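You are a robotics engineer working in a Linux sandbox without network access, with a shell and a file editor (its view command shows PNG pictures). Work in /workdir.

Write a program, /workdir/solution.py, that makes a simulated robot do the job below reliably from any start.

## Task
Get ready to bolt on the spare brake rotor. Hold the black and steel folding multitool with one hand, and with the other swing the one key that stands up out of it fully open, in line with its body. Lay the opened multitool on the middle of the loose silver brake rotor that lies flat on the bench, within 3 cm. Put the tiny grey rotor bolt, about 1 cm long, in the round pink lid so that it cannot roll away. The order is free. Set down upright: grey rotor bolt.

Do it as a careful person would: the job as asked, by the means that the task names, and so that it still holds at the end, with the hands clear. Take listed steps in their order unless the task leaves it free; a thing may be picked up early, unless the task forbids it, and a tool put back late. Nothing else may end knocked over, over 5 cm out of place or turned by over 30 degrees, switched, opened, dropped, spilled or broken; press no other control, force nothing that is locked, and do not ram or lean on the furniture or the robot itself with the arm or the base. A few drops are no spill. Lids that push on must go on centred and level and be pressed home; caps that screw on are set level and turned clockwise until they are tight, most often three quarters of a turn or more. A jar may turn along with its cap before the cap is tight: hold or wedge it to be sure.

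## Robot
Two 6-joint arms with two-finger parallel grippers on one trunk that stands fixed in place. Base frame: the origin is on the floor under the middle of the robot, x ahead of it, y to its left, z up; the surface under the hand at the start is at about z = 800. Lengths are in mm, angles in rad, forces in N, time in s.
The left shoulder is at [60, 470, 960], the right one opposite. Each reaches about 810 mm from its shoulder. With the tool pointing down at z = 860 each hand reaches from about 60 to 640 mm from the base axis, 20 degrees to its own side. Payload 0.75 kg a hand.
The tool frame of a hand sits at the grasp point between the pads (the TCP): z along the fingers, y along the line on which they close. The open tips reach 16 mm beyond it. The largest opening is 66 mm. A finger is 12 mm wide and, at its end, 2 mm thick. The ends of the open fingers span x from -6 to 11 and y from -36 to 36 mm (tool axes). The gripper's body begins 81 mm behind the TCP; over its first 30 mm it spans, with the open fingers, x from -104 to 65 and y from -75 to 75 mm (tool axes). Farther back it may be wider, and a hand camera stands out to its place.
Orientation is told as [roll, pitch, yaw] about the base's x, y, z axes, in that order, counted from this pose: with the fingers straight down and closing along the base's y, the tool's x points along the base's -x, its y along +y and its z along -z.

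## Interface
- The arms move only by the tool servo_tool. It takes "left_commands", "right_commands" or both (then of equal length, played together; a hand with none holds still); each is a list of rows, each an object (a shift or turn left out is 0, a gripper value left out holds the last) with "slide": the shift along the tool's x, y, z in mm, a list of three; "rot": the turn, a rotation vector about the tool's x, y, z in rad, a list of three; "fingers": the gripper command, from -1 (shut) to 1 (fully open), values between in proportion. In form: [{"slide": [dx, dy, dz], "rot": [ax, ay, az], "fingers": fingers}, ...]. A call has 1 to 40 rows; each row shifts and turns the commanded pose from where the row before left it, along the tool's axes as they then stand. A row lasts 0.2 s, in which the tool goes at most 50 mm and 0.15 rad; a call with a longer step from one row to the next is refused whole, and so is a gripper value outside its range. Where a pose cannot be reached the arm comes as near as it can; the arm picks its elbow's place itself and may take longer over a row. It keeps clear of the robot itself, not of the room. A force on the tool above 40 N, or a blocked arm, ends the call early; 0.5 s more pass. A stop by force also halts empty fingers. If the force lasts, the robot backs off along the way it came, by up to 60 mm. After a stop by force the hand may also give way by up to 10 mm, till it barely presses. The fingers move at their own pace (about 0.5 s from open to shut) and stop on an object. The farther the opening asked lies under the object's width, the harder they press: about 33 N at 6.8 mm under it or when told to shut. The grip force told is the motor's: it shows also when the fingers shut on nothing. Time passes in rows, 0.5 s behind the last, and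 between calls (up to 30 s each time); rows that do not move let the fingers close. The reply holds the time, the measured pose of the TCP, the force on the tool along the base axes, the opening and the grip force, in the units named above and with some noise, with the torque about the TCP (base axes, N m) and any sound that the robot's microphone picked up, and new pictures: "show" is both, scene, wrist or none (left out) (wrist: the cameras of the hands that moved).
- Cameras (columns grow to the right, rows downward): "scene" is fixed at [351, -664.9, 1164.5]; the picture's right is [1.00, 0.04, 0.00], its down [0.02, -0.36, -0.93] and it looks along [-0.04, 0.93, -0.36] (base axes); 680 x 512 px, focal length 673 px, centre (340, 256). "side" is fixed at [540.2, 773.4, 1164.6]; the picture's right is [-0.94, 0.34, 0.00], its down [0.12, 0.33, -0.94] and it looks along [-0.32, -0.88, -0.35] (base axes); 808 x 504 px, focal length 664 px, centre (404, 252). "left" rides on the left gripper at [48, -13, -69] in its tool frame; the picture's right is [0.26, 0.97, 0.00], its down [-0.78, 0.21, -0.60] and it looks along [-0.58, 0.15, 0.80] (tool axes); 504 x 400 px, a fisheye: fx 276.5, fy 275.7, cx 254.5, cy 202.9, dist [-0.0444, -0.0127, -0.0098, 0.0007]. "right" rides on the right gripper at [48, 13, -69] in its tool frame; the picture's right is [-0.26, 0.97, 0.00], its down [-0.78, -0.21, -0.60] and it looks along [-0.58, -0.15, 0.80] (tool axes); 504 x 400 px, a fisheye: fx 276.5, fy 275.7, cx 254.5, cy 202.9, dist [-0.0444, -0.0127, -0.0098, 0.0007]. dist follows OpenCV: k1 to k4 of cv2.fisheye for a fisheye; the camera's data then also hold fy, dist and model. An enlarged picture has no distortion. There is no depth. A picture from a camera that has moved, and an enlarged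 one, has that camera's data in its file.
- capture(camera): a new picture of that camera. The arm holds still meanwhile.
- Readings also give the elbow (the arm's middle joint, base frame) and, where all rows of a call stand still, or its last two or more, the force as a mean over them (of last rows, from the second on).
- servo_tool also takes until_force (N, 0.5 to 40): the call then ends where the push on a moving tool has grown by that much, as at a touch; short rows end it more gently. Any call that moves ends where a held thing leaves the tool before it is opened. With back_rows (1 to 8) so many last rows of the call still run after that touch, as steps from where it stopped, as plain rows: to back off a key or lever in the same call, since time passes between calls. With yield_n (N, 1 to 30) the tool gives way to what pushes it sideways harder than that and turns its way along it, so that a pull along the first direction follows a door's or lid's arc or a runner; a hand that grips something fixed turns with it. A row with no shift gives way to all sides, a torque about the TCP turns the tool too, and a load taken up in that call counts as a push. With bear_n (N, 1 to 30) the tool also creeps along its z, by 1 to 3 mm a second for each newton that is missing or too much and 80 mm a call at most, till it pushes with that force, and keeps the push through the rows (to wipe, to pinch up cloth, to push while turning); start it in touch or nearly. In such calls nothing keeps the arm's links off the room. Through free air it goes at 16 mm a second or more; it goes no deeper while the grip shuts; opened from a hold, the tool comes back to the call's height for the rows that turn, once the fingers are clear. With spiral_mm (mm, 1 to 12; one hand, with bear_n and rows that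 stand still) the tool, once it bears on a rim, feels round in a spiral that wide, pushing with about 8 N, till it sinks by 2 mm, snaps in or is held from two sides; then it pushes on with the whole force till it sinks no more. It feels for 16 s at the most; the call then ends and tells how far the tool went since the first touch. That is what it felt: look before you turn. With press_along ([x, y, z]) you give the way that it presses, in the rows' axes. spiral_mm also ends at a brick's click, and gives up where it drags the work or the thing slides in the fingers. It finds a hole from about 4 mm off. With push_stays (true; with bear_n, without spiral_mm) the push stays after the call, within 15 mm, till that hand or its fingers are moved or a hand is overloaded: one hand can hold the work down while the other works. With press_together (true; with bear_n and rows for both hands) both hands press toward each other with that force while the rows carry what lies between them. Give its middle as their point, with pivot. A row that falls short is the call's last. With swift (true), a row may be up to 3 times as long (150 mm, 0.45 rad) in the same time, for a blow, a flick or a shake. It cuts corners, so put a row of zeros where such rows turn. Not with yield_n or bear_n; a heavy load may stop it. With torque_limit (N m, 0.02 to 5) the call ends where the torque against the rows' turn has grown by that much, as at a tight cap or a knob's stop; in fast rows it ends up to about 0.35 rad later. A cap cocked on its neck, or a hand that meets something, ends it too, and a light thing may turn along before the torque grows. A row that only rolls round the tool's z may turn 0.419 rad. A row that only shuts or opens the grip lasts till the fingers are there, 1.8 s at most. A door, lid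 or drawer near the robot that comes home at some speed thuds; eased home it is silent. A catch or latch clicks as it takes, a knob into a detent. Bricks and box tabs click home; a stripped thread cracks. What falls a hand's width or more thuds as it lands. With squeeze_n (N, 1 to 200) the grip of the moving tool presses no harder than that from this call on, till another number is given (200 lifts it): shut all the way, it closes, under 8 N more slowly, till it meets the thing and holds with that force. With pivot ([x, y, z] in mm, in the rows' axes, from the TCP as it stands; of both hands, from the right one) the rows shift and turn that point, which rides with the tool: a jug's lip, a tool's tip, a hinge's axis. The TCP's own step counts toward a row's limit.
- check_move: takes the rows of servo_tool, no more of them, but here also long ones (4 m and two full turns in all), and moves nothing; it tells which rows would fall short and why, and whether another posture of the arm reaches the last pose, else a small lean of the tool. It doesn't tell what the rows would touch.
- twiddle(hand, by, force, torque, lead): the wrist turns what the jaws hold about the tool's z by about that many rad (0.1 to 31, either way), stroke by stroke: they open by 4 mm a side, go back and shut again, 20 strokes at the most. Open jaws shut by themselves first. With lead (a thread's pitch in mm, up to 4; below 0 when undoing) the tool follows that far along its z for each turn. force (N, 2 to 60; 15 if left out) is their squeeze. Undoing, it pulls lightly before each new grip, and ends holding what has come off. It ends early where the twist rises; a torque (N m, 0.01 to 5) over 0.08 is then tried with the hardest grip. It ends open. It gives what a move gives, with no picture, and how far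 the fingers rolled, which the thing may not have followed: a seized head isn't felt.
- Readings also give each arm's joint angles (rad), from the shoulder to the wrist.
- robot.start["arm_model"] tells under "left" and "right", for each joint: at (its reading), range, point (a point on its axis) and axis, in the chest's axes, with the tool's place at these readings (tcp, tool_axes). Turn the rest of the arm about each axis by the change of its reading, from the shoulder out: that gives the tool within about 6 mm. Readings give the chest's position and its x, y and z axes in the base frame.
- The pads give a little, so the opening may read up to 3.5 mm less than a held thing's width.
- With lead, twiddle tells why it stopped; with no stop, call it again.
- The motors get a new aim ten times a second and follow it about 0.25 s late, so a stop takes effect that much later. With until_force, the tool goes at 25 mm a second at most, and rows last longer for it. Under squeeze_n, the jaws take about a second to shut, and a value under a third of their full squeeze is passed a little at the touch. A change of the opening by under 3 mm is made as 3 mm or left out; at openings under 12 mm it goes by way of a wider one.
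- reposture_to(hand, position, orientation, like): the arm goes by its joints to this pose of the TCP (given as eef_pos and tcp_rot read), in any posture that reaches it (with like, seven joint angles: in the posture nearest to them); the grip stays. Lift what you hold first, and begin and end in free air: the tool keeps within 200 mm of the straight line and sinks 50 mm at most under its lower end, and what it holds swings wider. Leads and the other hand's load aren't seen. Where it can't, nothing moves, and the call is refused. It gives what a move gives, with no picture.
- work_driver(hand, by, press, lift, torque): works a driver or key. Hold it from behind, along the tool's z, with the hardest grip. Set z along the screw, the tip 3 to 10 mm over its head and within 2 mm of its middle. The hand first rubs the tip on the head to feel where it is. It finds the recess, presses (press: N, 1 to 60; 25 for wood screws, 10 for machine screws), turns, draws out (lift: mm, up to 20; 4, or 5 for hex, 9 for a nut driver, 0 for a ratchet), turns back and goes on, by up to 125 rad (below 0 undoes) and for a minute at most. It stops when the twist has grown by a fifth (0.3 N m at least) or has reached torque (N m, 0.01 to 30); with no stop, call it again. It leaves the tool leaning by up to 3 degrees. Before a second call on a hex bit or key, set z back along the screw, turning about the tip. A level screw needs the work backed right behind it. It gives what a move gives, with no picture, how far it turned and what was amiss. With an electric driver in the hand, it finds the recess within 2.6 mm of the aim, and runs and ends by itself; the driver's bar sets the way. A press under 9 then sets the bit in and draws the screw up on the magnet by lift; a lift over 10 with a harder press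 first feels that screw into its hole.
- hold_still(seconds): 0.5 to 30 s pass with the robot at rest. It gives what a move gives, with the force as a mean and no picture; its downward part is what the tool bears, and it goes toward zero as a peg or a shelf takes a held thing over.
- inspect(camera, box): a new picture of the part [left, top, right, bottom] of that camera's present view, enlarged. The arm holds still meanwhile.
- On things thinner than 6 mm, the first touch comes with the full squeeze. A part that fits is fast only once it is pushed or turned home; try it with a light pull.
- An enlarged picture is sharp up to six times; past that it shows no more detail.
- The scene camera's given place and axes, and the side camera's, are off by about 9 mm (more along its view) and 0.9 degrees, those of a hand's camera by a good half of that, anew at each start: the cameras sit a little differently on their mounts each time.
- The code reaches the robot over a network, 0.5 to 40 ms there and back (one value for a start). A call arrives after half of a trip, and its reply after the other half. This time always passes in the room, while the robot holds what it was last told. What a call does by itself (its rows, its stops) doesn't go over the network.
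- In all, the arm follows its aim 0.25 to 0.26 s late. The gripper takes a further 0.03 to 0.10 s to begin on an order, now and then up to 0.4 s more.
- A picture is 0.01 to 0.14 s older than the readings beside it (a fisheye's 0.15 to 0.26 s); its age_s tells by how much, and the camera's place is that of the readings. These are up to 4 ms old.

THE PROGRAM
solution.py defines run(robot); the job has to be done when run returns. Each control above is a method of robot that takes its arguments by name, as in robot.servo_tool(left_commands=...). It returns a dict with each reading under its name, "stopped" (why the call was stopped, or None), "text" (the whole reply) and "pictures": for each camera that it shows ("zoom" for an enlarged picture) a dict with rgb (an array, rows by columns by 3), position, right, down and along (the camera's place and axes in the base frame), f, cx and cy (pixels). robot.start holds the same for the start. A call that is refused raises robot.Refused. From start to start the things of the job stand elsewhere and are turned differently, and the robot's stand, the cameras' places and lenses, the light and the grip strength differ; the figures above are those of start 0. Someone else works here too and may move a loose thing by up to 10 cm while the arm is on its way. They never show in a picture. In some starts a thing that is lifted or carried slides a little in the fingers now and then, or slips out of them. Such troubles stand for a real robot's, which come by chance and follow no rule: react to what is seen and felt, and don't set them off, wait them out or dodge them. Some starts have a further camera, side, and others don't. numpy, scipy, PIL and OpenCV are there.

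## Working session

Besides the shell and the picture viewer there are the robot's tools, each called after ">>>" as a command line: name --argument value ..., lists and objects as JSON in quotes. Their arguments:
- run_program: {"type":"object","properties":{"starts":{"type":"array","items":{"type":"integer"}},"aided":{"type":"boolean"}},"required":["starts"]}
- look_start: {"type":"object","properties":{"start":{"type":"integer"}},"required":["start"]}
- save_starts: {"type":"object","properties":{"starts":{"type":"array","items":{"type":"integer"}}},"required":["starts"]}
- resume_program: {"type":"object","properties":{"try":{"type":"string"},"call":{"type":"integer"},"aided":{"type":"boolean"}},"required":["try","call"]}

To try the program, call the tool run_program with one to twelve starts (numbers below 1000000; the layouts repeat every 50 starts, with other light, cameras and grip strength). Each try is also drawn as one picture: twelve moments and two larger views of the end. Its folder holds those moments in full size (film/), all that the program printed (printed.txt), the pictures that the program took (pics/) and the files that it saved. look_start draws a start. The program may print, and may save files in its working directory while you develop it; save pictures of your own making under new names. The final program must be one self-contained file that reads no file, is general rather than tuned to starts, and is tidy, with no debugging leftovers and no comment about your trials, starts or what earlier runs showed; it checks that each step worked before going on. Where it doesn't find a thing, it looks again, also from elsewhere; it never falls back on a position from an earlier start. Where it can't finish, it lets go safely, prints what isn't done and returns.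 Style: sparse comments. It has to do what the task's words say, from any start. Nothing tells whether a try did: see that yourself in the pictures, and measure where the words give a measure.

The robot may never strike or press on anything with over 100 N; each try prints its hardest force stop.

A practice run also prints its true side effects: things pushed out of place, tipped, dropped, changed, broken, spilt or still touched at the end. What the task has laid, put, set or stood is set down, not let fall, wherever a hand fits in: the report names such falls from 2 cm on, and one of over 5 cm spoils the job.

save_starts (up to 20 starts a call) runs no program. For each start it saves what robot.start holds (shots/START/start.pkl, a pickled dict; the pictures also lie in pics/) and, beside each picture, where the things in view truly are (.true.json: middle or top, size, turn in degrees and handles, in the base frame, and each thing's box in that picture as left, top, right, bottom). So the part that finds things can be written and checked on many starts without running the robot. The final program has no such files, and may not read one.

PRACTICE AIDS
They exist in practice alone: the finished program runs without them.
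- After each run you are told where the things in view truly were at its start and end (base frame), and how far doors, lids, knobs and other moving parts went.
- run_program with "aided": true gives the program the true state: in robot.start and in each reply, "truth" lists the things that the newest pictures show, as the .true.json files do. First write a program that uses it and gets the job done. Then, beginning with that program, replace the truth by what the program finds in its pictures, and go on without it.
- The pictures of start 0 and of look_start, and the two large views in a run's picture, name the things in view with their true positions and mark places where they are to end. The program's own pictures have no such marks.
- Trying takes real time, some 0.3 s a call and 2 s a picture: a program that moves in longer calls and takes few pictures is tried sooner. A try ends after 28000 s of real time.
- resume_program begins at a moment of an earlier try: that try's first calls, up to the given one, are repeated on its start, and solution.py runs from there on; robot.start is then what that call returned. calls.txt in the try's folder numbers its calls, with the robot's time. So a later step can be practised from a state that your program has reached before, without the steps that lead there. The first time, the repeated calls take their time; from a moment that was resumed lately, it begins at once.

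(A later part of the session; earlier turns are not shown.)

>>> run_program --starts '[124,125,126,127,128,129,130,131,132,133,134,135]'

```text
start 124: the program ran to its end; ended at 351 s after 236 calls; force stops 0; side effects: none; picture: runs/041_start124/film.png
truly, at the start (base frame, mm): folding multitool middle [531.0, 43.0, 807.0], turned -90.0 degrees; star key middle [539.0, 17.0, 821.0], turned to 70.0 degrees (shut 0.0, open 180.0); slotted brake rotor middle [431.0, 194.0, 801.0], turned 142.0 degrees; spare bolt middle [415.0, -281.0, 805.0], turned 124.0 degrees; pink lid top [355.0, -53.0, 802.0], turned 80.0 degrees; pink tub lid middle [355.0, -53.0, 806.0], turned 80.0 degrees; four millimetre key middle [523.0, 58.0, 807.0], turned to -0.0 degrees (shut 0.0, open 180.0); three millimetre key middle [518.0, 24.0, 807.0], turned to -0.0 degrees (shut 0.0, open 180.0); five millimetre key middle [534.0, 56.0, 807.0], turned to -0.0 degrees (shut 0.0, open 180.0); thinnest hex key middle [544.0, 65.0, 807.0], turned to -0.0 degrees (shut 0.0, open 180.0); cross-head key middle [528.0, 25.0, 807.0], turned to -0.0 degrees (shut 0.0, open 180.0)
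truly, at the end (base frame, mm): folding multitool middle [432.0, 202.0, 809.0], turned -86.0 degrees; star key middle [443.0, 157.0, 809.0], turned to 180.0 degrees (shut 0.0, open 180.0); slotted brake rotor middle [430.0, 194.0, 801.0], turned 142.0 degrees; spare bolt middle [343.0, -69.0, 807.0], turned 151.0 degrees; pink lid top [355.0, -53.0, 802.0], turned 80.0 degrees; four millimetre key middle [423.0, 217.0, 809.0], turned to -0.0 degrees (shut 0.0, open 180.0); thinnest hex key middle [444.0, 224.0, 809.0], turned to -0.0 degrees (shut 0.0, open 180.0); five millimetre key middle [434.0, 214.0, 809.0], turned to -0.0 degrees (shut 0.0, open 180.0); three millimetre key middle [420.0, 182.0, 809.0], turned to -0.0 degrees (shut 0.0, open 180.0); cross-head key middle [431.0, 184.0, 809.0], turned to -0.0 degrees (shut 0.0, open 180.0); pink rag middle [624.0, -424.0, 816.0], its own corners [[625.0, -273.0, 803.0], [603.0, -524.0, 803.0], [606.0, -567.0, 806.0], [737.0, -358.0, 808.0]], 38% lying open; pink tub lid middle [355.0, -53.0, 806.0], turned 80.0 degrees; green star driver middle [380.0, 829.0, 806.0], turned -90.0 degrees
truly, parts that move: star key turns from 0 (shut) to 180 (open) degrees: 70 at the start, 70 to 180 on the way, 180 at the end; four millimetre key turns from 0 (shut) to 180 (open) degrees: -0 at the start, -0 to -0 on the way, -0 at the end; three millimetre key turns from 0 (shut) to 180 (open) degrees: -0 at the start, -0 to -0 on the way, -0 at the end; five millimetre key turns from 0 (shut) to 180 (open) degrees: -0 at the start, -0 to -0 on the way, -0 at the end; thinnest hex key turns from 0 (shut) to 180 (open) degrees: -0 at the start, -0 to -0 on the way, -0 at the end; cross-head key turns from 0 (shut) to 180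 (open) degrees: -0 at the start, -0 to -0 on the way, -0 at the end; pliers handle turns from 0 (shut) to 32 (open) degrees: 0 at the start, 0 to 0 on the way, 0 at the end; mountain bike axle turns from 0 (shut) to 360 (open) degrees: -0 at the start, -0 to -0 on the way, -0 at the end

start 125: the program ran to its end; ended at 338 s after 225 calls; force stops 0; side effects: none; picture: runs/041_start125/film.png
truly, at the start (base frame, mm): folding multitool middle [503.0, 104.0, 807.0], turned -90.0 degrees; star key middle [511.0, 78.0, 821.0], turned to 70.0 degrees (shut 0.0, open 180.0); slotted brake rotor middle [310.0, 162.0, 801.0], turned -14.0 degrees; spare bolt middle [531.0, -173.0, 805.0], turned -65.0 degrees; pink lid top [311.0, -74.0, 802.0], turned -178.0 degrees; four millimetre key middle [495.0, 119.0, 807.0], turned to -0.0 degrees (shut 0.0, open 180.0); five millimetre key middle [506.0, 116.0, 807.0], turned to -0.0 degrees (shut 0.0, open 180.0); thinnest hex key middle [517.0, 126.0, 807.0], turned to -0.0 degrees (shut 0.0, open 180.0); three millimetre key middle [490.0, 85.0, 807.0], turned to -0.0 degrees (shut 0.0, open 180.0); cross-head key middle [500.0, 86.0, 807.0], turned to -0.0 degrees (shut 0.0, open 180.0); pink tub lid middle [311.0, -74.0, 806.0], turned -178.0 degrees
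truly, at the end (base frame, mm): folding multitool middle [313.0, 168.0, 809.0], turned -101.0 degrees; star key middle [312.0, 122.0, 809.0], turned to 180.0 degrees (shut 0.0, open 180.0); slotted brake rotor middle [310.0, 162.0, 801.0], turned -14.0 degrees; spare bolt middle [301.0, -91.0, 807.0], turned -71.0 degrees; pink lid top [311.0, -74.0, 802.0], turned -178.0 degrees; four millimetre key middle [308.0, 185.0, 809.0], turned to -0.0 degrees (shut 0.0, open 180.0); thinnest hex key middle [330.0, 187.0, 809.0], turned to -0.0 degrees (shut 0.0, open 180.0); five millimetre key middle [318.0, 180.0, 809.0], turned to -0.0 degrees (shut 0.0, open 180.0); three millimetre key middle [296.0, 152.0, 809.0], turned to -0.0 degrees (shut 0.0, open 180.0); cross-head key middle [307.0, 151.0, 809.0], turned to -0.0 degrees (shut 0.0, open 180.0); pink rag middle [624.0, -424.0, 816.0], its own corners [[625.0, -274.0, 803.0], [603.0, -524.0, 803.0], [605.0, -567.0, 806.0], [737.0, -359.0, 808.0]], 38% lying open; pink tub lid middle [311.0, -74.0, 806.0], turned -178.0 degrees; green star driver middle [380.0, 829.0, 806.0], turned -90.0 degrees; grey shop towel middle [379.0, -800.0, 806.0], its own corners [[238.0, -649.0, 805.0], [252.0, -946.0, 803.0], [507.0, -951.0, 807.0], [518.0, -653.0, 803.0]], 89% lying open
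truly, parts that move: star key turns from 0 (shut) to 180 (open) degrees: 70 at the start, 70 to 180 on the way, 180 at the end; four millimetre key turns from 0 (shut) to 180 (open) degrees: -0 at the start, -0 to -0 on the way, -0 at the end; five millimetre key turns from 0 (shut) to 180 (open) degrees: -0 at the start, -0 to -0 on the way, -0 at the end; thinnest hex key turns from 0 (shut) to 180 (open) degrees: -0 at the start, -0 to -0 on the way, -0 at the end; three millimetre key turns from 0 (shut) to 180 (open) degrees: -0 at the start, -0 to -0 on the way, -0 at the end; cross-head key turns from 0 (shut) to 180 (open) degrees: -0 at the start, -0 to -0 on the way, -0 at the end; pliers handle turns from 0 (shut) to 32 (open) degrees: 0 at the start, 0 to 0 on the way, 0 at the end

start 126: the program ran to its end; ended at 381 s after 257 calls; force stops 0; side effects: none; picture: runs/041_start126/film.png
truly, at the start (base frame, mm): folding multitool middle [531.0, -40.0, 807.0], turned -90.0 degrees; star key middle [539.0, -66.0, 821.0], turned to 70.0 degrees (shut 0.0, open 180.0); slotted brake rotor middle [495.0, 142.0, 801.0], turned -89.0 degrees; spare bolt middle [501.0, -241.0, 805.0], turned -91.0 degrees; pink lid top [330.0, -56.0, 802.0], turned 101.0 degrees; pink tub lid middle [330.0, -56.0, 806.0], turned 101.0 degrees; three millimetre key middle [518.0, -59.0, 807.0], turned to -0.0 degrees (shut 0.0, open 180.0); cross-head key middle [528.0, -58.0, 807.0], turned to -0.0 degrees (shut 0.0, open 180.0); four millimetre key middle [523.0, -25.0, 807.0], turned to -0.0 degrees (shut 0.0, open 180.0); five millimetre key middle [534.0, -27.0, 807.0], turned to -0.0 degrees (shut 0.0, open 180.0); thinnest hex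 key middle [544.0, -18.0, 807.0], turned to -0.0 degrees (shut 0.0, open 180.0); pink rag middle [624.0, -424.0, 816.0], its own corners [[625.0, -273.0, 803.0], [603.0, -524.0, 803.0], [606.0, -567.0, 806.0], [737.0, -358.0, 808.0]], 38% lying open; combination pliers middle [761.0, -357.0, 805.0], turned -173.0 degrees; pliers handle middle [758.0, -375.0, 805.0], turned to 0.0 degrees (shut 0.0, open 32.0)
truly, at the end (base frame, mm): folding multitool middle [496.0, 146.0, 809.0], turned -88.0 degrees; star key middle [506.0, 101.0, 809.0], turned to 180.0 degrees (shut 0.0, open 180.0); slotted brake rotor middle [495.0, 142.0, 801.0], turned -88.0 degrees; spare bolt middle [318.0, -75.0, 807.0], turned -61.0 degrees; pink lid top [330.0, -56.0, 802.0], turned 100.0 degrees; four millimetre key middle [487.0, 161.0, 809.0], turned to -0.0 degrees (shut 0.0, open 180.0); thinnest hex key middle [508.0, 168.0, 809.0], turned to -0.0 degrees (shut 0.0, open 180.0); five millimetre key middle [498.0, 159.0, 809.0], turned to -0.0 degrees (shut 0.0, open 180.0); three millimetre key middle [483.0, 126.0, 809.0], turned to -0.0 degrees (shut 0.0, open 180.0); pink rag middle [624.0, -424.0, 816.0], its own corners [[625.0, -273.0, 803.0], [603.0, -524.0, 803.0], [606.0, -567.0, 806.0], [737.0, -358.0, 808.0]], 38% lying open; cross-head key middle [494.0, 128.0, 809.0], turned to -0.0 degrees (shut 0.0, open 180.0); pink tub lid middle [330.0, -56.0, 806.0], turned 100.0 degrees; green star driver middle [380.0, 829.0, 806.0], turned -90.0 degrees; grey shop towel middle [379.0, -800.0, 806.0], its own corners [[238.0, -649.0, 805.0], [252.0, -946.0, 803.0], [507.0, -950.0, 807.0], [518.0, -653.0, 803.0]], 89% lying open
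truly, parts that move: star key turns from 0 (shut) to 180 (open) degrees: 70 at the start, 70 to 180 on the way, 180 at the end; three millimetre key turns from 0 (shut) to 180 (open) degrees: -0 at the start, -0 to -0 on the way, -0 at the end; cross-head key turns from 0 (shut) to 180 (open) degrees: -0 at the start, -0 to -0 on the way, -0 at the end; four millimetre key turns from 0 (shut) to 180 (open) degrees: -0 at the start, -0 to -0 on the way, -0 at the end; five millimetre key turns from 0 (shut) to 180 (open) degrees: -0 at the start, -0 to -0 on the way, -0 at the end; thinnest hex key turns from 0 (shut) to 180 (open) degrees: -0 at the start, -0 to -0 on the way, -0 at the end; pliers handle turns from 0 (shut) to 32 (open) degrees: 0 at the start, 0 to 0 on the way, 0 at the end; mountain bike axle turns from 0 (shut) to 360 (open) degrees: -0 at the start, -0 to -0 on the way, -0 at the end

start 127: the program ran to its end; ended at 401 s after 253 calls; force stops 0; side effects: none; picture: runs/041_start127/film.png
truly, at the start (base frame, mm): folding multitool middle [522.0, -90.0, 807.0], turned -90.0 degrees; star key middle [530.0, -116.0, 821.0], turned to 70.0 degrees (shut 0.0, open 180.0); slotted brake rotor middle [369.0, 195.0, 801.0], turned 176.0 degrees; spare bolt middle [377.0, -306.0, 805.0], turned -149.0 degrees; pink lid top [337.0, -45.0, 802.0], turned -85.0 degrees; pink tub lid middle [337.0, -45.0, 806.0], turned -85.0 degrees; four millimetre key middle [514.0, -75.0, 807.0], turned to -0.0 degrees (shut 0.0, open 180.0); five millimetre key middle [525.0, -78.0, 807.0], turned to -0.0 degrees (shut 0.0, open 180.0); thinnest hex key middle [535.0, -69.0, 807.0], turned to -0.0 degrees (shut 0.0, open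 180.0); three millimetre key middle [508.0, -109.0, 807.0], turned to -0.0 degrees (shut 0.0, open 180.0); cross-head key middle [519.0, -108.0, 807.0], turned to -0.0 degrees (shut 0.0, open 180.0); pink rag middle [624.0, -424.0, 816.0], its own corners [[625.0, -274.0, 803.0], [603.0, -524.0, 803.0], [605.0, -567.0, 806.0], [737.0, -359.0, 808.0]], 38% lying open
truly, at the end (base frame, mm): folding multitool middle [371.0, 203.0, 809.0], turned -91.0 degrees; star key middle [378.0, 157.0, 809.0], turned to 180.0 degrees (shut 0.0, open 180.0); slotted brake rotor middle [369.0, 195.0, 801.0], turned 176.0 degrees; spare bolt middle [325.0, -61.0, 807.0], turned -119.0 degrees; pink lid top [337.0, -45.0, 802.0], turned -85.0 degrees; four millimetre key middle [363.0, 218.0, 809.0], turned to -0.0 degrees (shut 0.0, open 180.0); thinnest hex key middle [384.0, 224.0, 809.0], turned to -0.0 degrees (shut 0.0, open 180.0); five millimetre key middle [373.0, 216.0, 809.0], turned to -0.0 degrees (shut 0.0, open 180.0); three millimetre key middle [357.0, 184.0, 809.0], turned to -0.0 degrees (shut 0.0, open 180.0); cross-head key middle [368.0, 185.0, 809.0], turned to -0.0 degrees (shut 0.0, open 180.0); pink rag middle [624.0, -424.0, 816.0], its own corners [[625.0, -274.0, 803.0], [603.0, -524.0, 803.0], [605.0, -567.0, 806.0], [737.0, -359.0, 808.0]], 38% lying open; pink tub lid middle [337.0, -45.0, 806.0], turned -85.0 degrees; green star driver middle [380.0, 829.0, 806.0], turned -90.0 degrees
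truly, parts that move: star key turns from 0 (shut) to 180 (open) degrees: 70 at the start, 70 to 180 on the way, 180 at the end; four millimetre key turns from 0 (shut) to 180 (open) degrees: -0 at the start, -0 to -0 on the way, -0 at the end; five millimetre key turns from 0 (shut) to 180 (open) degrees: -0 at the start, -0 to -0 on the way, -0 at the end; thinnest hex key turns from 0 (shut) to 180 (open) degrees: -0 at the start, -0 to -0 on the way, -0 at the end; three millimetre key turns from 0 (shut) to 180 (open) degrees: -0 at the start, -0 to -0 on the way, -0 at the end; cross-head key turns from 0 (shut) to 180 (open) degrees: -0 at the start, -0 to -0 on the way, -0 at the end; pliers handle turns from 0 (shut) to 32 (open) degrees: 0 at the start, 0 to 0 on the way, 0 at the end

start 128: the program ran to its end; ended at 364 s after 241 calls; force stops 0; side effects: none; picture: runs/041_start128/film.png
truly, at the start (base frame, mm): folding multitool middle [538.0, 152.0, 807.0], turned -90.0 degrees; star key middle [546.0, 126.0, 821.0], turned to 70.0 degrees (shut 0.0, open 180.0); slotted brake rotor middle [369.0, 257.0, 801.0], turned 18.0 degrees; spare bolt middle [554.0, -152.0, 805.0], turned -177.0 degrees; pink lid top [385.0, -17.0, 802.0], turned -98.0 degrees; pink tub lid middle [385.0, -17.0, 806.0], turned -98.0 degrees; three millimetre key middle [525.0, 133.0, 807.0], turned to -0.0 degrees (shut 0.0, open 180.0); four millimetre key middle [530.0, 167.0, 807.0], turned to -0.0 degrees (shut 0.0, open 180.0); cross-head key middle [535.0, 134.0, 807.0], turned to -0.0 degrees (shut 0.0, open 180.0); five millimetre key middle [541.0, 164.0, 807.0], turned to -0.0 degrees (shut 0.0, open 180.0); thinnest hex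 key middle [552.0, 173.0, 807.0], turned to -0.0 degrees (shut 0.0, open 180.0)
truly, at the end (base frame, mm): folding multitool middle [370.0, 264.0, 809.0], turned -83.0 degrees; star key middle [383.0, 220.0, 809.0], turned to 180.0 degrees (shut 0.0, open 180.0); slotted brake rotor middle [370.0, 257.0, 801.0], turned 18.0 degrees; spare bolt middle [371.0, -34.0, 807.0], turned 174.0 degrees; pink lid top [385.0, -17.0, 802.0], turned -98.0 degrees; four millimetre key middle [360.0, 278.0, 809.0], turned to -0.0 degrees (shut 0.0, open 180.0); thinnest hex key middle [381.0, 287.0, 809.0], turned to -0.0 degrees (shut 0.0, open 180.0); five millimetre key middle [371.0, 277.0, 809.0], turned to -0.0 degrees (shut 0.0, open 180.0); three millimetre key middle [359.0, 243.0, 809.0], turned to -0.0 degrees (shut 0.0, open 180.0); cross-head key middle [369.0, 246.0, 809.0], turned to -0.0 degrees (shut 0.0, open 180.0); grey shop towel middle [429.0, -750.0, 806.0], its own corners [[288.0, -599.0, 805.0], [302.0, -896.0, 803.0], [557.0, -901.0, 807.0], [568.0, -603.0, 803.0]], 89% lying open; pink rag middle [674.0, -374.0, 816.0], its own corners [[675.0, -224.0, 803.0], [653.0, -474.0, 803.0], [655.0, -517.0, 806.0], [787.0, -309.0, 808.0]], 38% lying open
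truly, parts that move: star key turns from 0 (shut) to 180 (open) degrees: 70 at the start, 70 to 180 on the way, 180 at the end; three millimetre key turns from 0 (shut) to 180 (open) degrees: -0 at the start, -0 to -0 on the way, -0 at the end; four millimetre key turns from 0 (shut) to 180 (open) degrees: -0 at the start, -0 to -0 on the way, -0 at the end; cross-head key turns from 0 (shut) to 180 (open) degrees: -0 at the start, -0 to -0 on the way, -0 at the end; five millimetre key turns from 0 (shut) to 180 (open) degrees: -0 at the start, -0 to -0 on the way, -0 at the end; thinnest hex key turns from 0 (shut) to 180 (open) degrees: -0 at the start, -0 to -0 on the way, -0 at the end; pliers handle turns from 0 (shut) to 32 (open) degrees: 0 at the start, 0 to 0 on the way, 0 at the end

start 129: the program ran to its end; ended at 348 s after 237 calls; force stops 0; side effects: none; picture: runs/041_start129/film.png
truly, at the start (base frame, mm): folding multitool middle [563.0, -10.0, 807.0], turned -90.0 degrees; star key middle [571.0, -36.0, 821.0], turned to 70.0 degrees (shut 0.0, open 180.0); slotted brake rotor middle [401.0, 286.0, 801.0], turned -25.0 degrees; spare bolt middle [433.0, -269.0, 805.0], turned -91.0 degrees; pink lid top [378.0, -46.0, 802.0], turned 148.0 degrees; pink tub lid middle [378.0, -46.0, 806.0], turned 148.0 degrees; four millimetre key middle [555.0, 5.0, 807.0], turned to -0.0 degrees (shut 0.0, open 180.0); five millimetre key middle [566.0, 2.0, 807.0], turned to -0.0 degrees (shut 0.0, open 180.0); three millimetre key middle [549.0, -29.0, 807.0], turned to -0.0 degrees (shut 0.0, open 180.0); thinnest hex key middle [577.0, 11.0, 807.0], turned to -0.0 degrees (shut 0.0, open 180.0); cross-head key middle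 [560.0, -28.0, 807.0], turned to -0.0 degrees (shut 0.0, open 180.0)
truly, at the end (base frame, mm): folding multitool middle [402.0, 294.0, 809.0], turned -89.0 degrees; star key middle [411.0, 248.0, 809.0], turned to 180.0 degrees (shut 0.0, open 180.0); slotted brake rotor middle [401.0, 286.0, 801.0], turned -25.0 degrees; spare bolt middle [366.0, -63.0, 807.0], turned -66.0 degrees; pink lid top [378.0, -46.0, 802.0], turned 148.0 degrees; four millimetre key middle [394.0, 309.0, 809.0], turned to -0.0 degrees (shut 0.0, open 180.0); five millimetre key middle [404.0, 306.0, 809.0], turned to -0.0 degrees (shut 0.0, open 180.0); thinnest hex key middle [415.0, 316.0, 809.0], turned to -0.0 degrees (shut 0.0, open 180.0); three millimetre key middle [389.0, 274.0, 809.0], turned to -0.0 degrees (shut 0.0, open 180.0); cross-head key middle [400.0, 276.0, 809.0], turned to -0.0 degrees (shut 0.0, open 180.0); pink tub lid middle [378.0, -46.0, 806.0], turned 148.0 degrees; pink rag middle [674.0, -424.0, 816.0], its own corners [[675.0, -274.0, 803.0], [653.0, -524.0, 803.0], [655.0, -567.0, 806.0], [787.0, -359.0, 808.0]], 38% lying open; green star driver middle [430.0, 829.0, 806.0], turned -90.0 degrees
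truly, parts that move: star key turns from 0 (shut) to 180 (open) degrees: 70 at the start, 70 to 180 on the way, 180 at the end; four millimetre key turns from 0 (shut) to 180 (open) degrees: -0 at the start, -0 to -0 on the way, -0 at the end; five millimetre key turns from 0 (shut) to 180 (open) degrees: -0 at the start, -0 to -0 on the way, -0 at the end; three millimetre key turns from 0 (shut) to 180 (open) degrees: -0 at the start, -0 to -0 on the way, -0 at the end; thinnest hex key turns from 0 (shut) to 180 (open) degrees: -0 at the start, -0 to -0 on the way, -0 at the end; cross-head key turns from 0 (shut) to 180 (open) degrees: -0 at the start, -0 to -0 on the way, -0 at the end; pliers handle turns from 0 (shut) to 32 (open) degrees: 0 at the start, 0 to 0 on the way, 0 at the end

start 130: the program ran to its end; ended at 338 s after 223 calls; force stops 0; side effects: none; picture: runs/041_start130/film.png
truly, at the start (base frame, mm): folding multitool middle [511.0, 162.0, 807.0], turned -90.0 degrees; star key middle [519.0, 136.0, 821.0], turned to 70.0 degrees (shut 0.0, open 180.0); slotted brake rotor middle [373.0, 310.0, 801.0], turned 175.0 degrees; spare bolt middle [315.0, -169.0, 805.0], turned 68.0 degrees; pink lid top [334.0, -6.0, 802.0], turned -99.0 degrees; pink tub lid middle [334.0, -6.0, 806.0], turned -99.0 degrees; four millimetre key middle [503.0, 177.0, 807.0], turned to -0.0 degrees (shut 0.0, open 180.0); five millimetre key middle [514.0, 175.0, 807.0], turned to -0.0 degrees (shut 0.0, open 180.0); thinnest hex key middle [524.0, 184.0, 807.0], turned to -0.0 degrees (shut 0.0, open 180.0); three millimetre key middle [498.0, 143.0, 807.0], turned to -0.0 degrees (shut 0.0, open 180.0); cross-head key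 middle [508.0, 144.0, 807.0], turned to -0.0 degrees (shut 0.0, open 180.0); pink rag middle [624.0, -374.0, 816.0], its own corners [[625.0, -223.0, 803.0], [603.0, -474.0, 803.0], [606.0, -517.0, 806.0], [737.0, -308.0, 808.0]], 38% lying open
truly, at the end (base frame, mm): folding multitool middle [375.0, 319.0, 809.0], turned -85.0 degrees; star key middle [386.0, 274.0, 809.0], turned to 180.0 degrees (shut 0.0, open 180.0); slotted brake rotor middle [373.0, 310.0, 801.0], turned 175.0 degrees; spare bolt middle [324.0, -24.0, 807.0], turned 78.0 degrees; pink lid top [334.0, -6.0, 802.0], turned -99.0 degrees; four millimetre key middle [365.0, 333.0, 809.0], turned to -0.0 degrees (shut 0.0, open 180.0); five millimetre key middle [376.0, 331.0, 809.0], turned to -0.0 degrees (shut 0.0, open 180.0); thinnest hex key middle [386.0, 341.0, 809.0], turned to -0.0 degrees (shut 0.0, open 180.0); three millimetre key middle [363.0, 298.0, 809.0], turned to -0.0 degrees (shut 0.0, open 180.0); cross-head key middle [373.0, 301.0, 809.0], turned to -0.0 degrees (shut 0.0, open 180.0); pink rag middle [624.0, -374.0, 816.0], its own corners [[625.0, -223.0, 803.0], [603.0, -474.0, 803.0], [606.0, -517.0, 806.0], [737.0, -308.0, 808.0]], 38% lying open; grey shop towel middle [379.0, -750.0, 806.0], its own corners [[238.0, -599.0, 805.0], [252.0, -896.0, 803.0], [507.0, -900.0, 807.0], [518.0, -603.0, 803.0]], 89% lying open
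truly, parts that move: star key turns from 0 (shut) to 180 (open) degrees: 70 at the start, 70 to 180 on the way, 180 at the end; four millimetre key turns from 0 (shut) to 180 (open) degrees: -0 at the start, -0 to -0 on the way, -0 at the end; five millimetre key turns from 0 (shut) to 180 (open) degrees: -0 at the start, -0 to -0 on the way, -0 at the end; thinnest hex key turns from 0 (shut) to 180 (open) degrees: -0 at the start, -0 to -0 on the way, -0 at the end; three millimetre key turns from 0 (shut) to 180 (open) degrees: -0 at the start, -0 to -0 on the way, -0 at the end; cross-head key turns from 0 (shut) to 180 (open) degrees: -0 at the start, -0 to -0 on the way, -0 at the end; pliers handle turns from 0 (shut) to 32 (open) degrees: 0 at the start, 0 to 0 on the way, 0 at the end

start 131: the program ran to its end; ended at 354 s after 228 calls; force stops 0; side effects: none; picture: runs/041_start131/film.png
truly, at the start (base frame, mm): folding multitool middle [530.0, 101.0, 807.0], turned -90.0 degrees; star key middle [538.0, 75.0, 821.0], turned to 70.0 degrees (shut 0.0, open 180.0); slotted brake rotor middle [314.0, 260.0, 801.0], turned -143.0 degrees; spare bolt middle [398.0, -207.0, 805.0], turned 38.0 degrees; pink lid top [329.0, -33.0, 802.0], turned -115.0 degrees; pink tub lid middle [329.0, -33.0, 806.0], turned -115.0 degrees; four millimetre key middle [522.0, 116.0, 807.0], turned to -0.0 degrees (shut 0.0, open 180.0); five millimetre key middle [533.0, 114.0, 807.0], turned to -0.0 degrees (shut 0.0, open 180.0); three millimetre key middle [517.0, 82.0, 807.0], turned to -0.0 degrees (shut 0.0, open 180.0); thinnest hex key middle [543.0, 123.0, 807.0], turned to -0.0 degrees (shut 0.0, open 180.0); cross-head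 key middle [527.0, 83.0, 807.0], turned to -0.0 degrees (shut 0.0, open 180.0)
truly, at the end (base frame, mm): folding multitool middle [312.0, 267.0, 809.0], turned -91.0 degrees; star key middle [320.0, 221.0, 809.0], turned to 180.0 degrees (shut 0.0, open 180.0); slotted brake rotor middle [309.0, 261.0, 801.0], turned -141.0 degrees; spare bolt middle [316.0, -52.0, 807.0], turned 58.0 degrees; pink lid top [329.0, -33.0, 802.0], turned -115.0 degrees; thinnest hex key middle [326.0, 288.0, 809.0], turned to -0.0 degrees (shut 0.0, open 180.0); four millimetre key middle [305.0, 282.0, 809.0], turned to -0.0 degrees (shut 0.0, open 180.0); five millimetre key middle [315.0, 280.0, 809.0], turned to -0.0 degrees (shut 0.0, open 180.0); cross-head key middle [309.0, 249.0, 809.0], turned to -0.0 degrees (shut 0.0, open 180.0); three millimetre key middle [299.0, 248.0, 809.0], turned to -0.0 degrees (shut 0.0, open 180.0); pink rag middle [624.0, -424.0, 816.0], its own corners [[625.0, -273.0, 803.0], [603.0, -524.0, 803.0], [606.0, -567.0, 806.0], [737.0, -358.0, 808.0]], 38% lying open; green star driver middle [380.0, 829.0, 806.0], turned -90.0 degrees; pink tub lid middle [329.0, -33.0, 806.0], turned -115.0 degrees
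truly, parts that move: star key turns from 0 (shut) to 180 (open) degrees: 70 at the start, 70 to 180 on the way, 180 at the end; four millimetre key turns from 0 (shut) to 180 (open) degrees: -0 at the start, -0 to -0 on the way, -0 at the end; five millimetre key turns from 0 (shut) to 180 (open) degrees: -0 at the start, -0 to -0 on the way, -0 at the end; three millimetre key turns from 0 (shut) to 180 (open) degrees: -0 at the start, -0 to -0 on the way, -0 at the end; thinnest hex key turns from 0 (shut) to 180 (open) degrees: -0 at the start, -0 to -0 on the way, -0 at the end; cross-head key turns from 0 (shut) to 180 (open) degrees: -0 at the start, -0 to -0 on the way, -0 at the end; pliers handle turns from 0 (shut) to 32 (open) degrees: 0 at the start, 0 to 0 on the way, 0 at the end; mountain bike axle turns from 0 (shut) to 360 (open) degrees: -0 at the start, -0 to -0 on the way, -0 at the end

start 132: the program ran to its end; ended at 339 s after 222 calls; force stops 0; side effects: none; picture: runs/041_start132/film.png
truly, at the start (base frame, mm): folding multitool middle [527.0, 50.0, 807.0], turned -90.0 degrees; star key middle [535.0, 24.0, 821.0], turned to 70.0 degrees (shut 0.0, open 180.0); slotted brake rotor middle [377.0, 326.0, 801.0], turned -80.0 degrees; spare bolt middle [335.0, -198.0, 805.0], turned 173.0 degrees; pink lid top [347.0, 14.0, 802.0], turned -173.0 degrees; pink tub lid middle [347.0, 14.0, 806.0], turned -173.0 degrees; four millimetre key middle [519.0, 65.0, 807.0], turned to -0.0 degrees (shut 0.0, open 180.0); five millimetre key middle [530.0, 62.0, 807.0], turned to -0.0 degrees (shut 0.0, open 180.0); thinnest hex key middle [541.0, 71.0, 807.0], turned to -0.0 degrees (shut 0.0, open 180.0);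 three millimetre key middle [514.0, 31.0, 807.0], turned to -0.0 degrees (shut 0.0, open 180.0); cross-head key middle [524.0, 32.0, 807.0], turned to -0.0 degrees (shut 0.0, open 180.0); pink rag middle [624.0, -374.0, 816.0], its own corners [[625.0, -224.0, 803.0], [603.0, -474.0, 803.0], [605.0, -517.0, 806.0], [737.0, -309.0, 808.0]], 38% lying open
truly, at the end (base frame, mm): folding multitool middle [377.0, 333.0, 809.0], turned -94.0 degrees; star key middle [382.0, 287.0, 809.0], turned to 180.0 degrees (shut 0.0, open 180.0); slotted brake rotor middle [376.0, 326.0, 801.0], turned -79.0 degrees; spare bolt middle [334.0, -6.0, 807.0], turned -142.0 degrees; pink lid top [347.0, 14.0, 802.0], turned -173.0 degrees; four millimetre key middle [370.0, 349.0, 809.0], turned to -0.0 degrees (shut 0.0, open 180.0); five millimetre key middle [381.0, 345.0, 809.0], turned to -0.0 degrees (shut 0.0, open 180.0); three millimetre key middle [363.0, 315.0, 809.0], turned to -0.0 degrees (shut 0.0, open 180.0); thinnest hex key middle [392.0, 354.0, 809.0], turned to -0.0 degrees (shut 0.0, open 180.0); cross-head key middle [373.0, 316.0, 809.0], turned to -0.0 degrees (shut 0.0, open 180.0); pink rag middle [624.0, -374.0, 816.0], its own corners [[625.0, -224.0, 803.0], [603.0, -474.0, 803.0], [605.0, -517.0, 806.0], [737.0, -309.0, 808.0]], 38% lying open; grey shop towel middle [379.0, -750.0, 806.0], its own corners [[238.0, -599.0, 805.0], [252.0, -896.0, 803.0], [507.0, -901.0, 807.0], [518.0, -603.0, 803.0]], 89% lying open
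truly, parts that move: star key turns from 0 (shut) to 180 (open) degrees: 70 at the start, 70 to 180 on the way, 180 at the end; four millimetre key turns from 0 (shut) to 180 (open) degrees: -0 at the start, -0 to -0 on the way, -0 at the end; five millimetre key turns from 0 (shut) to 180 (open) degrees: -0 at the start, -0 to -0 on the way, -0 at the end; thinnest hex key turns from 0 (shut) to 180 (open) degrees: -0 at the start, -0 to -0 on the way, -0 at the end; three millimetre key turns from 0 (shut) to 180 (open) degrees: -0 at the start, -0 to -0 on the way, -0 at the end; cross-head key turns from 0 (shut) to 180 (open) degrees: -0 at the start, -0 to -0 on the way, -0 at the end; pliers handle turns from 0 (shut) to 32 (open) degrees: 0 at the start, 0 to 0 on the way, 0 at the end; mountain bike axle turns from 0 (shut) to 360 (open) degrees: -0 at the start, -0 to -0 on the way, -0 at the end

start 133: the program ran to its end; ended at 355 s after 241 calls; force stops 0; side effects: none; picture: runs/041_start133/film.png
truly, at the start (base frame, mm): folding multitool middle [542.0, -84.0, 807.0], turned -90.0 degrees; star key middle [550.0, -110.0, 821.0], turned to 70.0 degrees (shut 0.0, open 180.0); slotted brake rotor middle [336.0, 210.0, 801.0], turned -27.0 degrees; spare bolt middle [446.0, -181.0, 805.0], turned -2.0 degrees; pink lid top [329.0, -19.0, 802.0], turned -90.0 degrees; pink tub lid middle [329.0, -19.0, 806.0], turned -90.0 degrees; three millimetre key middle [529.0, -103.0, 807.0], turned to -0.0 degrees (shut 0.0, open 180.0); cross-head key middle [539.0, -102.0, 807.0], turned to -0.0 degrees (shut 0.0, open 180.0); pink rag middle [624.0, -374.0, 816.0], its own corners [[625.0, -223.0, 803.0], [603.0, -474.0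, 803.0], [606.0, -517.0, 806.0], [737.0, -308.0, 808.0]], 38% lying open; four millimetre key middle [534.0, -69.0, 807.0], turned to -0.0 degrees (shut 0.0, open 180.0); five millimetre key middle [545.0, -71.0, 807.0], turned to -0.0 degrees (shut 0.0, open 180.0); thinnest hex key middle [555.0, -62.0, 807.0], turned to -0.0 degrees (shut 0.0, open 180.0); combination pliers middle [761.0, -307.0, 805.0], turned -173.0 degrees; pliers handle middle [758.0, -325.0, 805.0], turned to 0.0 degrees (shut 0.0, open 32.0); chalk stub middle [683.0, -505.0, 805.0], turned -78.0 degrees; headset top cap middle [763.0, -395.0, 803.0], turned -90.0 degrees
truly, at the end (base frame, mm): folding multitool middle [336.0, 216.0, 809.0], turned -95.0 degrees; star key middle [340.0, 170.0, 809.0], turned to 180.0 degrees (shut 0.0, open 180.0); slotted brake rotor middle [332.0, 211.0, 801.0], turned -25.0 degrees; spare bolt middle [319.0, -37.0, 807.0], turned 20.0 degrees; pink lid top [329.0, -19.0, 802.0], turned -90.0 degrees; four millimetre key middle [329.0, 232.0, 809.0], turned to -0.0 degrees (shut 0.0, open 180.0); thinnest hex key middle [352.0, 236.0, 809.0], turned to -0.0 degrees (shut 0.0, open 180.0); five millimetre key middle [340.0, 229.0, 809.0], turned to -0.0 degrees (shut 0.0, open 180.0); three millimetre key middle [321.0, 198.0, 809.0], turned to -0.0 degrees (shut 0.0, open 180.0); cross-head key middle [332.0, 199.0, 809.0], turned to -0.0 degrees (shut 0.0, open 180.0); pink rag middle [624.0, -374.0, 816.0], its own corners [[625.0, -223.0, 803.0], [603.0, -474.0, 803.0], [606.0, -517.0, 806.0], [737.0, -308.0, 808.0]], 38% lying open; grey shop towel middle [379.0, -750.0, 806.0], its own corners [[238.0, -599.0, 805.0], [252.0, -896.0, 803.0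], [507.0, -900.0, 807.0], [518.0, -603.0, 803.0]], 89% lying open; pink tub lid middle [329.0, -19.0, 806.0], turned -90.0 degrees
truly, parts that move: star key turns from 0 (shut) to 180 (open) degrees: 70 at the start, 70 to 180 on the way, 180 at the end; three millimetre key turns from 0 (shut) to 180 (open) degrees: -0 at the start, -0 to -0 on the way, -0 at the end; cross-head key turns from 0 (shut) to 180 (open) degrees: -0 at the start, -0 to -0 on the way, -0 at the end; four millimetre key turns from 0 (shut) to 180 (open) degrees: -0 at the start, -0 to -0 on the way, -0 at the end; five millimetre key turns from 0 (shut) to 180 (open) degrees: -0 at the start, -0 to -0 on the way, -0 at the end; thinnest hex key turns from 0 (shut) to 180 (open) degrees: -0 at the start, -0 to -0 on the way, -0 at the end; pliers handle turns from 0 (shut) to 32 (open) degrees: 0 at the start, 0 to 0 on the way, 0 at the end

start 134: the program ran to its end; ended at 344 s after 224 calls; force stops 0; side effects: none; picture: runs/041_start134/film.png
truly, at the start (base frame, mm): folding multitool middle [576.0, -134.0, 807.0], turned -90.0 degrees; star key middle [584.0, -160.0, 821.0], turned to 70.0 degrees (shut 0.0, open 180.0); slotted brake rotor middle [532.0, 200.0, 801.0], turned 77.0 degrees; spare bolt middle [541.0, -358.0, 805.0], turned 107.0 degrees; pink lid top [401.0, -53.0, 802.0], turned 101.0 degrees; pink tub lid middle [401.0, -53.0, 806.0], turned 101.0 degrees; three millimetre key middle [562.0, -153.0, 807.0], turned to -0.0 degrees (shut 0.0, open 180.0); four millimetre key middle [568.0, -119.0, 807.0], turned to -0.0 degrees (shut 0.0, open 180.0); cross-head key middle [573.0, -152.0, 807.0], turned to -0.0 degrees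 (shut 0.0, open 180.0); five millimetre key middle [579.0, -122.0, 807.0], turned to -0.0 degrees (shut 0.0, open 180.0); thinnest hex key middle [589.0, -113.0, 807.0], turned to -0.0 degrees (shut 0.0, open 180.0)
truly, at the end (base frame, mm): folding multitool middle [534.0, 208.0, 809.0], turned -88.0 degrees; star key middle [543.0, 163.0, 809.0], turned to 180.0 degrees (shut 0.0, open 180.0); slotted brake rotor middle [532.0, 200.0, 801.0], turned 77.0 degrees; spare bolt middle [389.0, -67.0, 807.0], turned 145.0 degrees; pink lid top [401.0, -53.0, 802.0], turned 101.0 degrees; four millimetre key middle [525.0, 223.0, 809.0], turned to -0.0 degrees (shut 0.0, open 180.0); five millimetre key middle [536.0, 221.0, 809.0], turned to -0.0 degrees (shut 0.0, open 180.0); thinnest hex key middle [547.0, 230.0, 809.0], turned to -0.0 degrees (shut 0.0, open 180.0); three millimetre key middle [521.0, 188.0, 809.0], turned to -0.0 degrees (shut 0.0, open 180.0); cross-head key middle [532.0, 190.0, 809.0], turned to -0.0 degrees (shut 0.0, open 180.0); green star driver middle [430.0, 779.0, 806.0], turned -90.0 degrees; pink tub lid middle [401.0, -53.0, 806.0], turned 101.0 degrees
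truly, parts that move: star key turns from 0 (shut) to 180 (open) degrees: 70 at the start, 70 to 180 on the way, 180 at the end; three millimetre key turns from 0 (shut) to 180 (open) degrees: -0 at the start, -0 to -0 on the way, -0 at the end; four millimetre key turns from 0 (shut) to 180 (open) degrees: -0 at the start, -0 to -0 on the way, -0 at the end; cross-head key turns from 0 (shut) to 180 (open) degrees: -0 at the start, -0 to -0 on the way, -0 at the end; five millimetre key turns from 0 (shut) to 180 (open) degrees: -0 at the start, -0 to -0 on the way, -0 at the end; thinnest hex key turns from 0 (shut) to 180 (open) degrees: -0 at the start, -0 to -0 on the way, -0 at the end; pliers handle turns from 0 (shut) to 32 (open) degrees: 0 at the start, 0 to 0 on the way, 0 at the end

start 135: the program ran to its end; ended at 372 s after 245 calls; force stops 0; side effects: none; picture: runs/041_start135/film.png
truly, at the start (base frame, mm): folding multitool middle [510.0, 168.0, 807.0], turned -90.0 degrees; star key middle [518.0, 142.0, 821.0], turned to 70.0 degrees (shut 0.0, open 180.0); slotted brake rotor middle [349.0, 277.0, 801.0], turned 84.0 degrees; spare bolt middle [462.0, -259.0, 805.0], turned 96.0 degrees; pink lid top [352.0, 78.0, 802.0], turned 91.0 degrees; pink tub lid middle [352.0, 78.0, 806.0], turned 91.0 degrees; four millimetre key middle [502.0, 183.0, 807.0], turned to -0.0 degrees (shut 0.0, open 180.0); five millimetre key middle [513.0, 181.0, 807.0], turned to -0.0 degrees (shut 0.0, open 180.0); thinnest hex key middle [523.0, 190.0, 807.0], turned to -0.0 degrees (shut 0.0, open 180.0); three millimetre key middle [497.0, 149.0, 807.0], turned to -0.0 degrees (shut 0.0, open 180.0); cross-head key middle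 [507.0, 150.0, 807.0], turned to -0.0 degrees (shut 0.0, open 180.0)
truly, at the end (base frame, mm): folding multitool middle [350.0, 284.0, 809.0], turned -95.0 degrees; star key middle [355.0, 237.0, 809.0], turned to 180.0 degrees (shut 0.0, open 180.0); slotted brake rotor middle [349.0, 277.0, 801.0], turned 84.0 degrees; spare bolt middle [333.0, 42.0, 807.0], turned 114.0 degrees; pink lid top [352.0, 78.0, 802.0], turned 91.0 degrees; four millimetre key middle [343.0, 300.0, 809.0], turned to -0.0 degrees (shut 0.0, open 180.0); five millimetre key middle [354.0, 296.0, 809.0], turned to -0.0 degrees (shut 0.0, open 180.0); thinnest hex key middle [365.0, 304.0, 809.0], turned to -0.0 degrees (shut 0.0, open 180.0); three millimetre key middle [335.0, 266.0, 809.0], turned to -0.0 degrees (shut 0.0, open 180.0); cross-head key middle [346.0, 266.0, 809.0], turned to -0.0 degrees (shut 0.0, open 180.0); pink tub lid middle [352.0, 78.0, 806.0], turned 91.0 degrees; grey shop towel middle [429.0, -750.0, 806.0], its own corners [[288.0, -599.0, 805.0], [302.0, -896.0, 803.0], [557.0, -900.0, 807.0], [568.0, -603.0, 803.0]], 89% lying open; pink rag middle [674.0, -374.0, 816.0], its own corners [[675.0, -223.0, 803.0], [653.0, -474.0, 803.0], [656.0, -517.0, 806.0], [787.0, -308.0, 808.0]], 38% lying open
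truly, parts that move: star key turns from 0 (shut) to 180 (open) degrees: 70 at the start, 70 to 180 on the way, 180 at the end; four millimetre key turns from 0 (shut) to 180 (open) degrees: -0 at the start, -0 to -0 on the way, -0 at the end; five millimetre key turns from 0 (shut) to 180 (open) degrees: -0 at the start, -0 to -0 on the way, -0 at the end; thinnest hex key turns from 0 (shut) to 180 (open) degrees: -0 at the start, -0 to -0 on the way, -0 at the end; three millimetre key turns from 0 (shut) to 180 (open) degrees: -0 at the start, -0 to -0 on the way, -0 at the end; cross-head key turns from 0 (shut) to 180 (open) degrees: -0 at the start, -0 to -0 on the way, -0 at the end; pliers handle turns from 0 (shut) to 32 (open) degrees: 0 at the start, 0 to 0 on the way, 0 at the end
```

```bash
cd /workdir; cmp solution.py solution_run039.py && cmp solution.py runs/041_start135/solution.py && echo same; ls runs | tail -3; for d in runs/039_start* runs/040_start* runs/041_start*; do r=$(grep reposture $d/calls.txt | awk '{printf "%s ", $1}'); n=$(grep -c reposture $d/calls.txt); p=$(cat $d/printed.txt); if [ $n -gt 4 ] || [ -n "$p" ]; then echo "$d: reposture at $r printed [$p]"; fi; done
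```

```text
same
041_start133
041_start134
041_start135
runs/039_start100: reposture at 1 2 32 34 293 295  printed []
runs/039_start104: reposture at 1 2 104 108 225 229 321 323  printed []
runs/039_start105: reposture at 1 2 96 101 258 260  printed []
runs/039_start107: reposture at 1 2 183 187 277 279  printed []
runs/040_start119: reposture at 1 2 33 35 295 297  printed []
runs/040_start121: reposture at 1 2 30 32 247 249  printed []
runs/040_start122: reposture at 1 2 162 166 263 265  printed []
runs/041_start127: reposture at 1 2 188 192 251 253  printed []
runs/041_start135: reposture at 1 2 30 32 243 245  printed []
```

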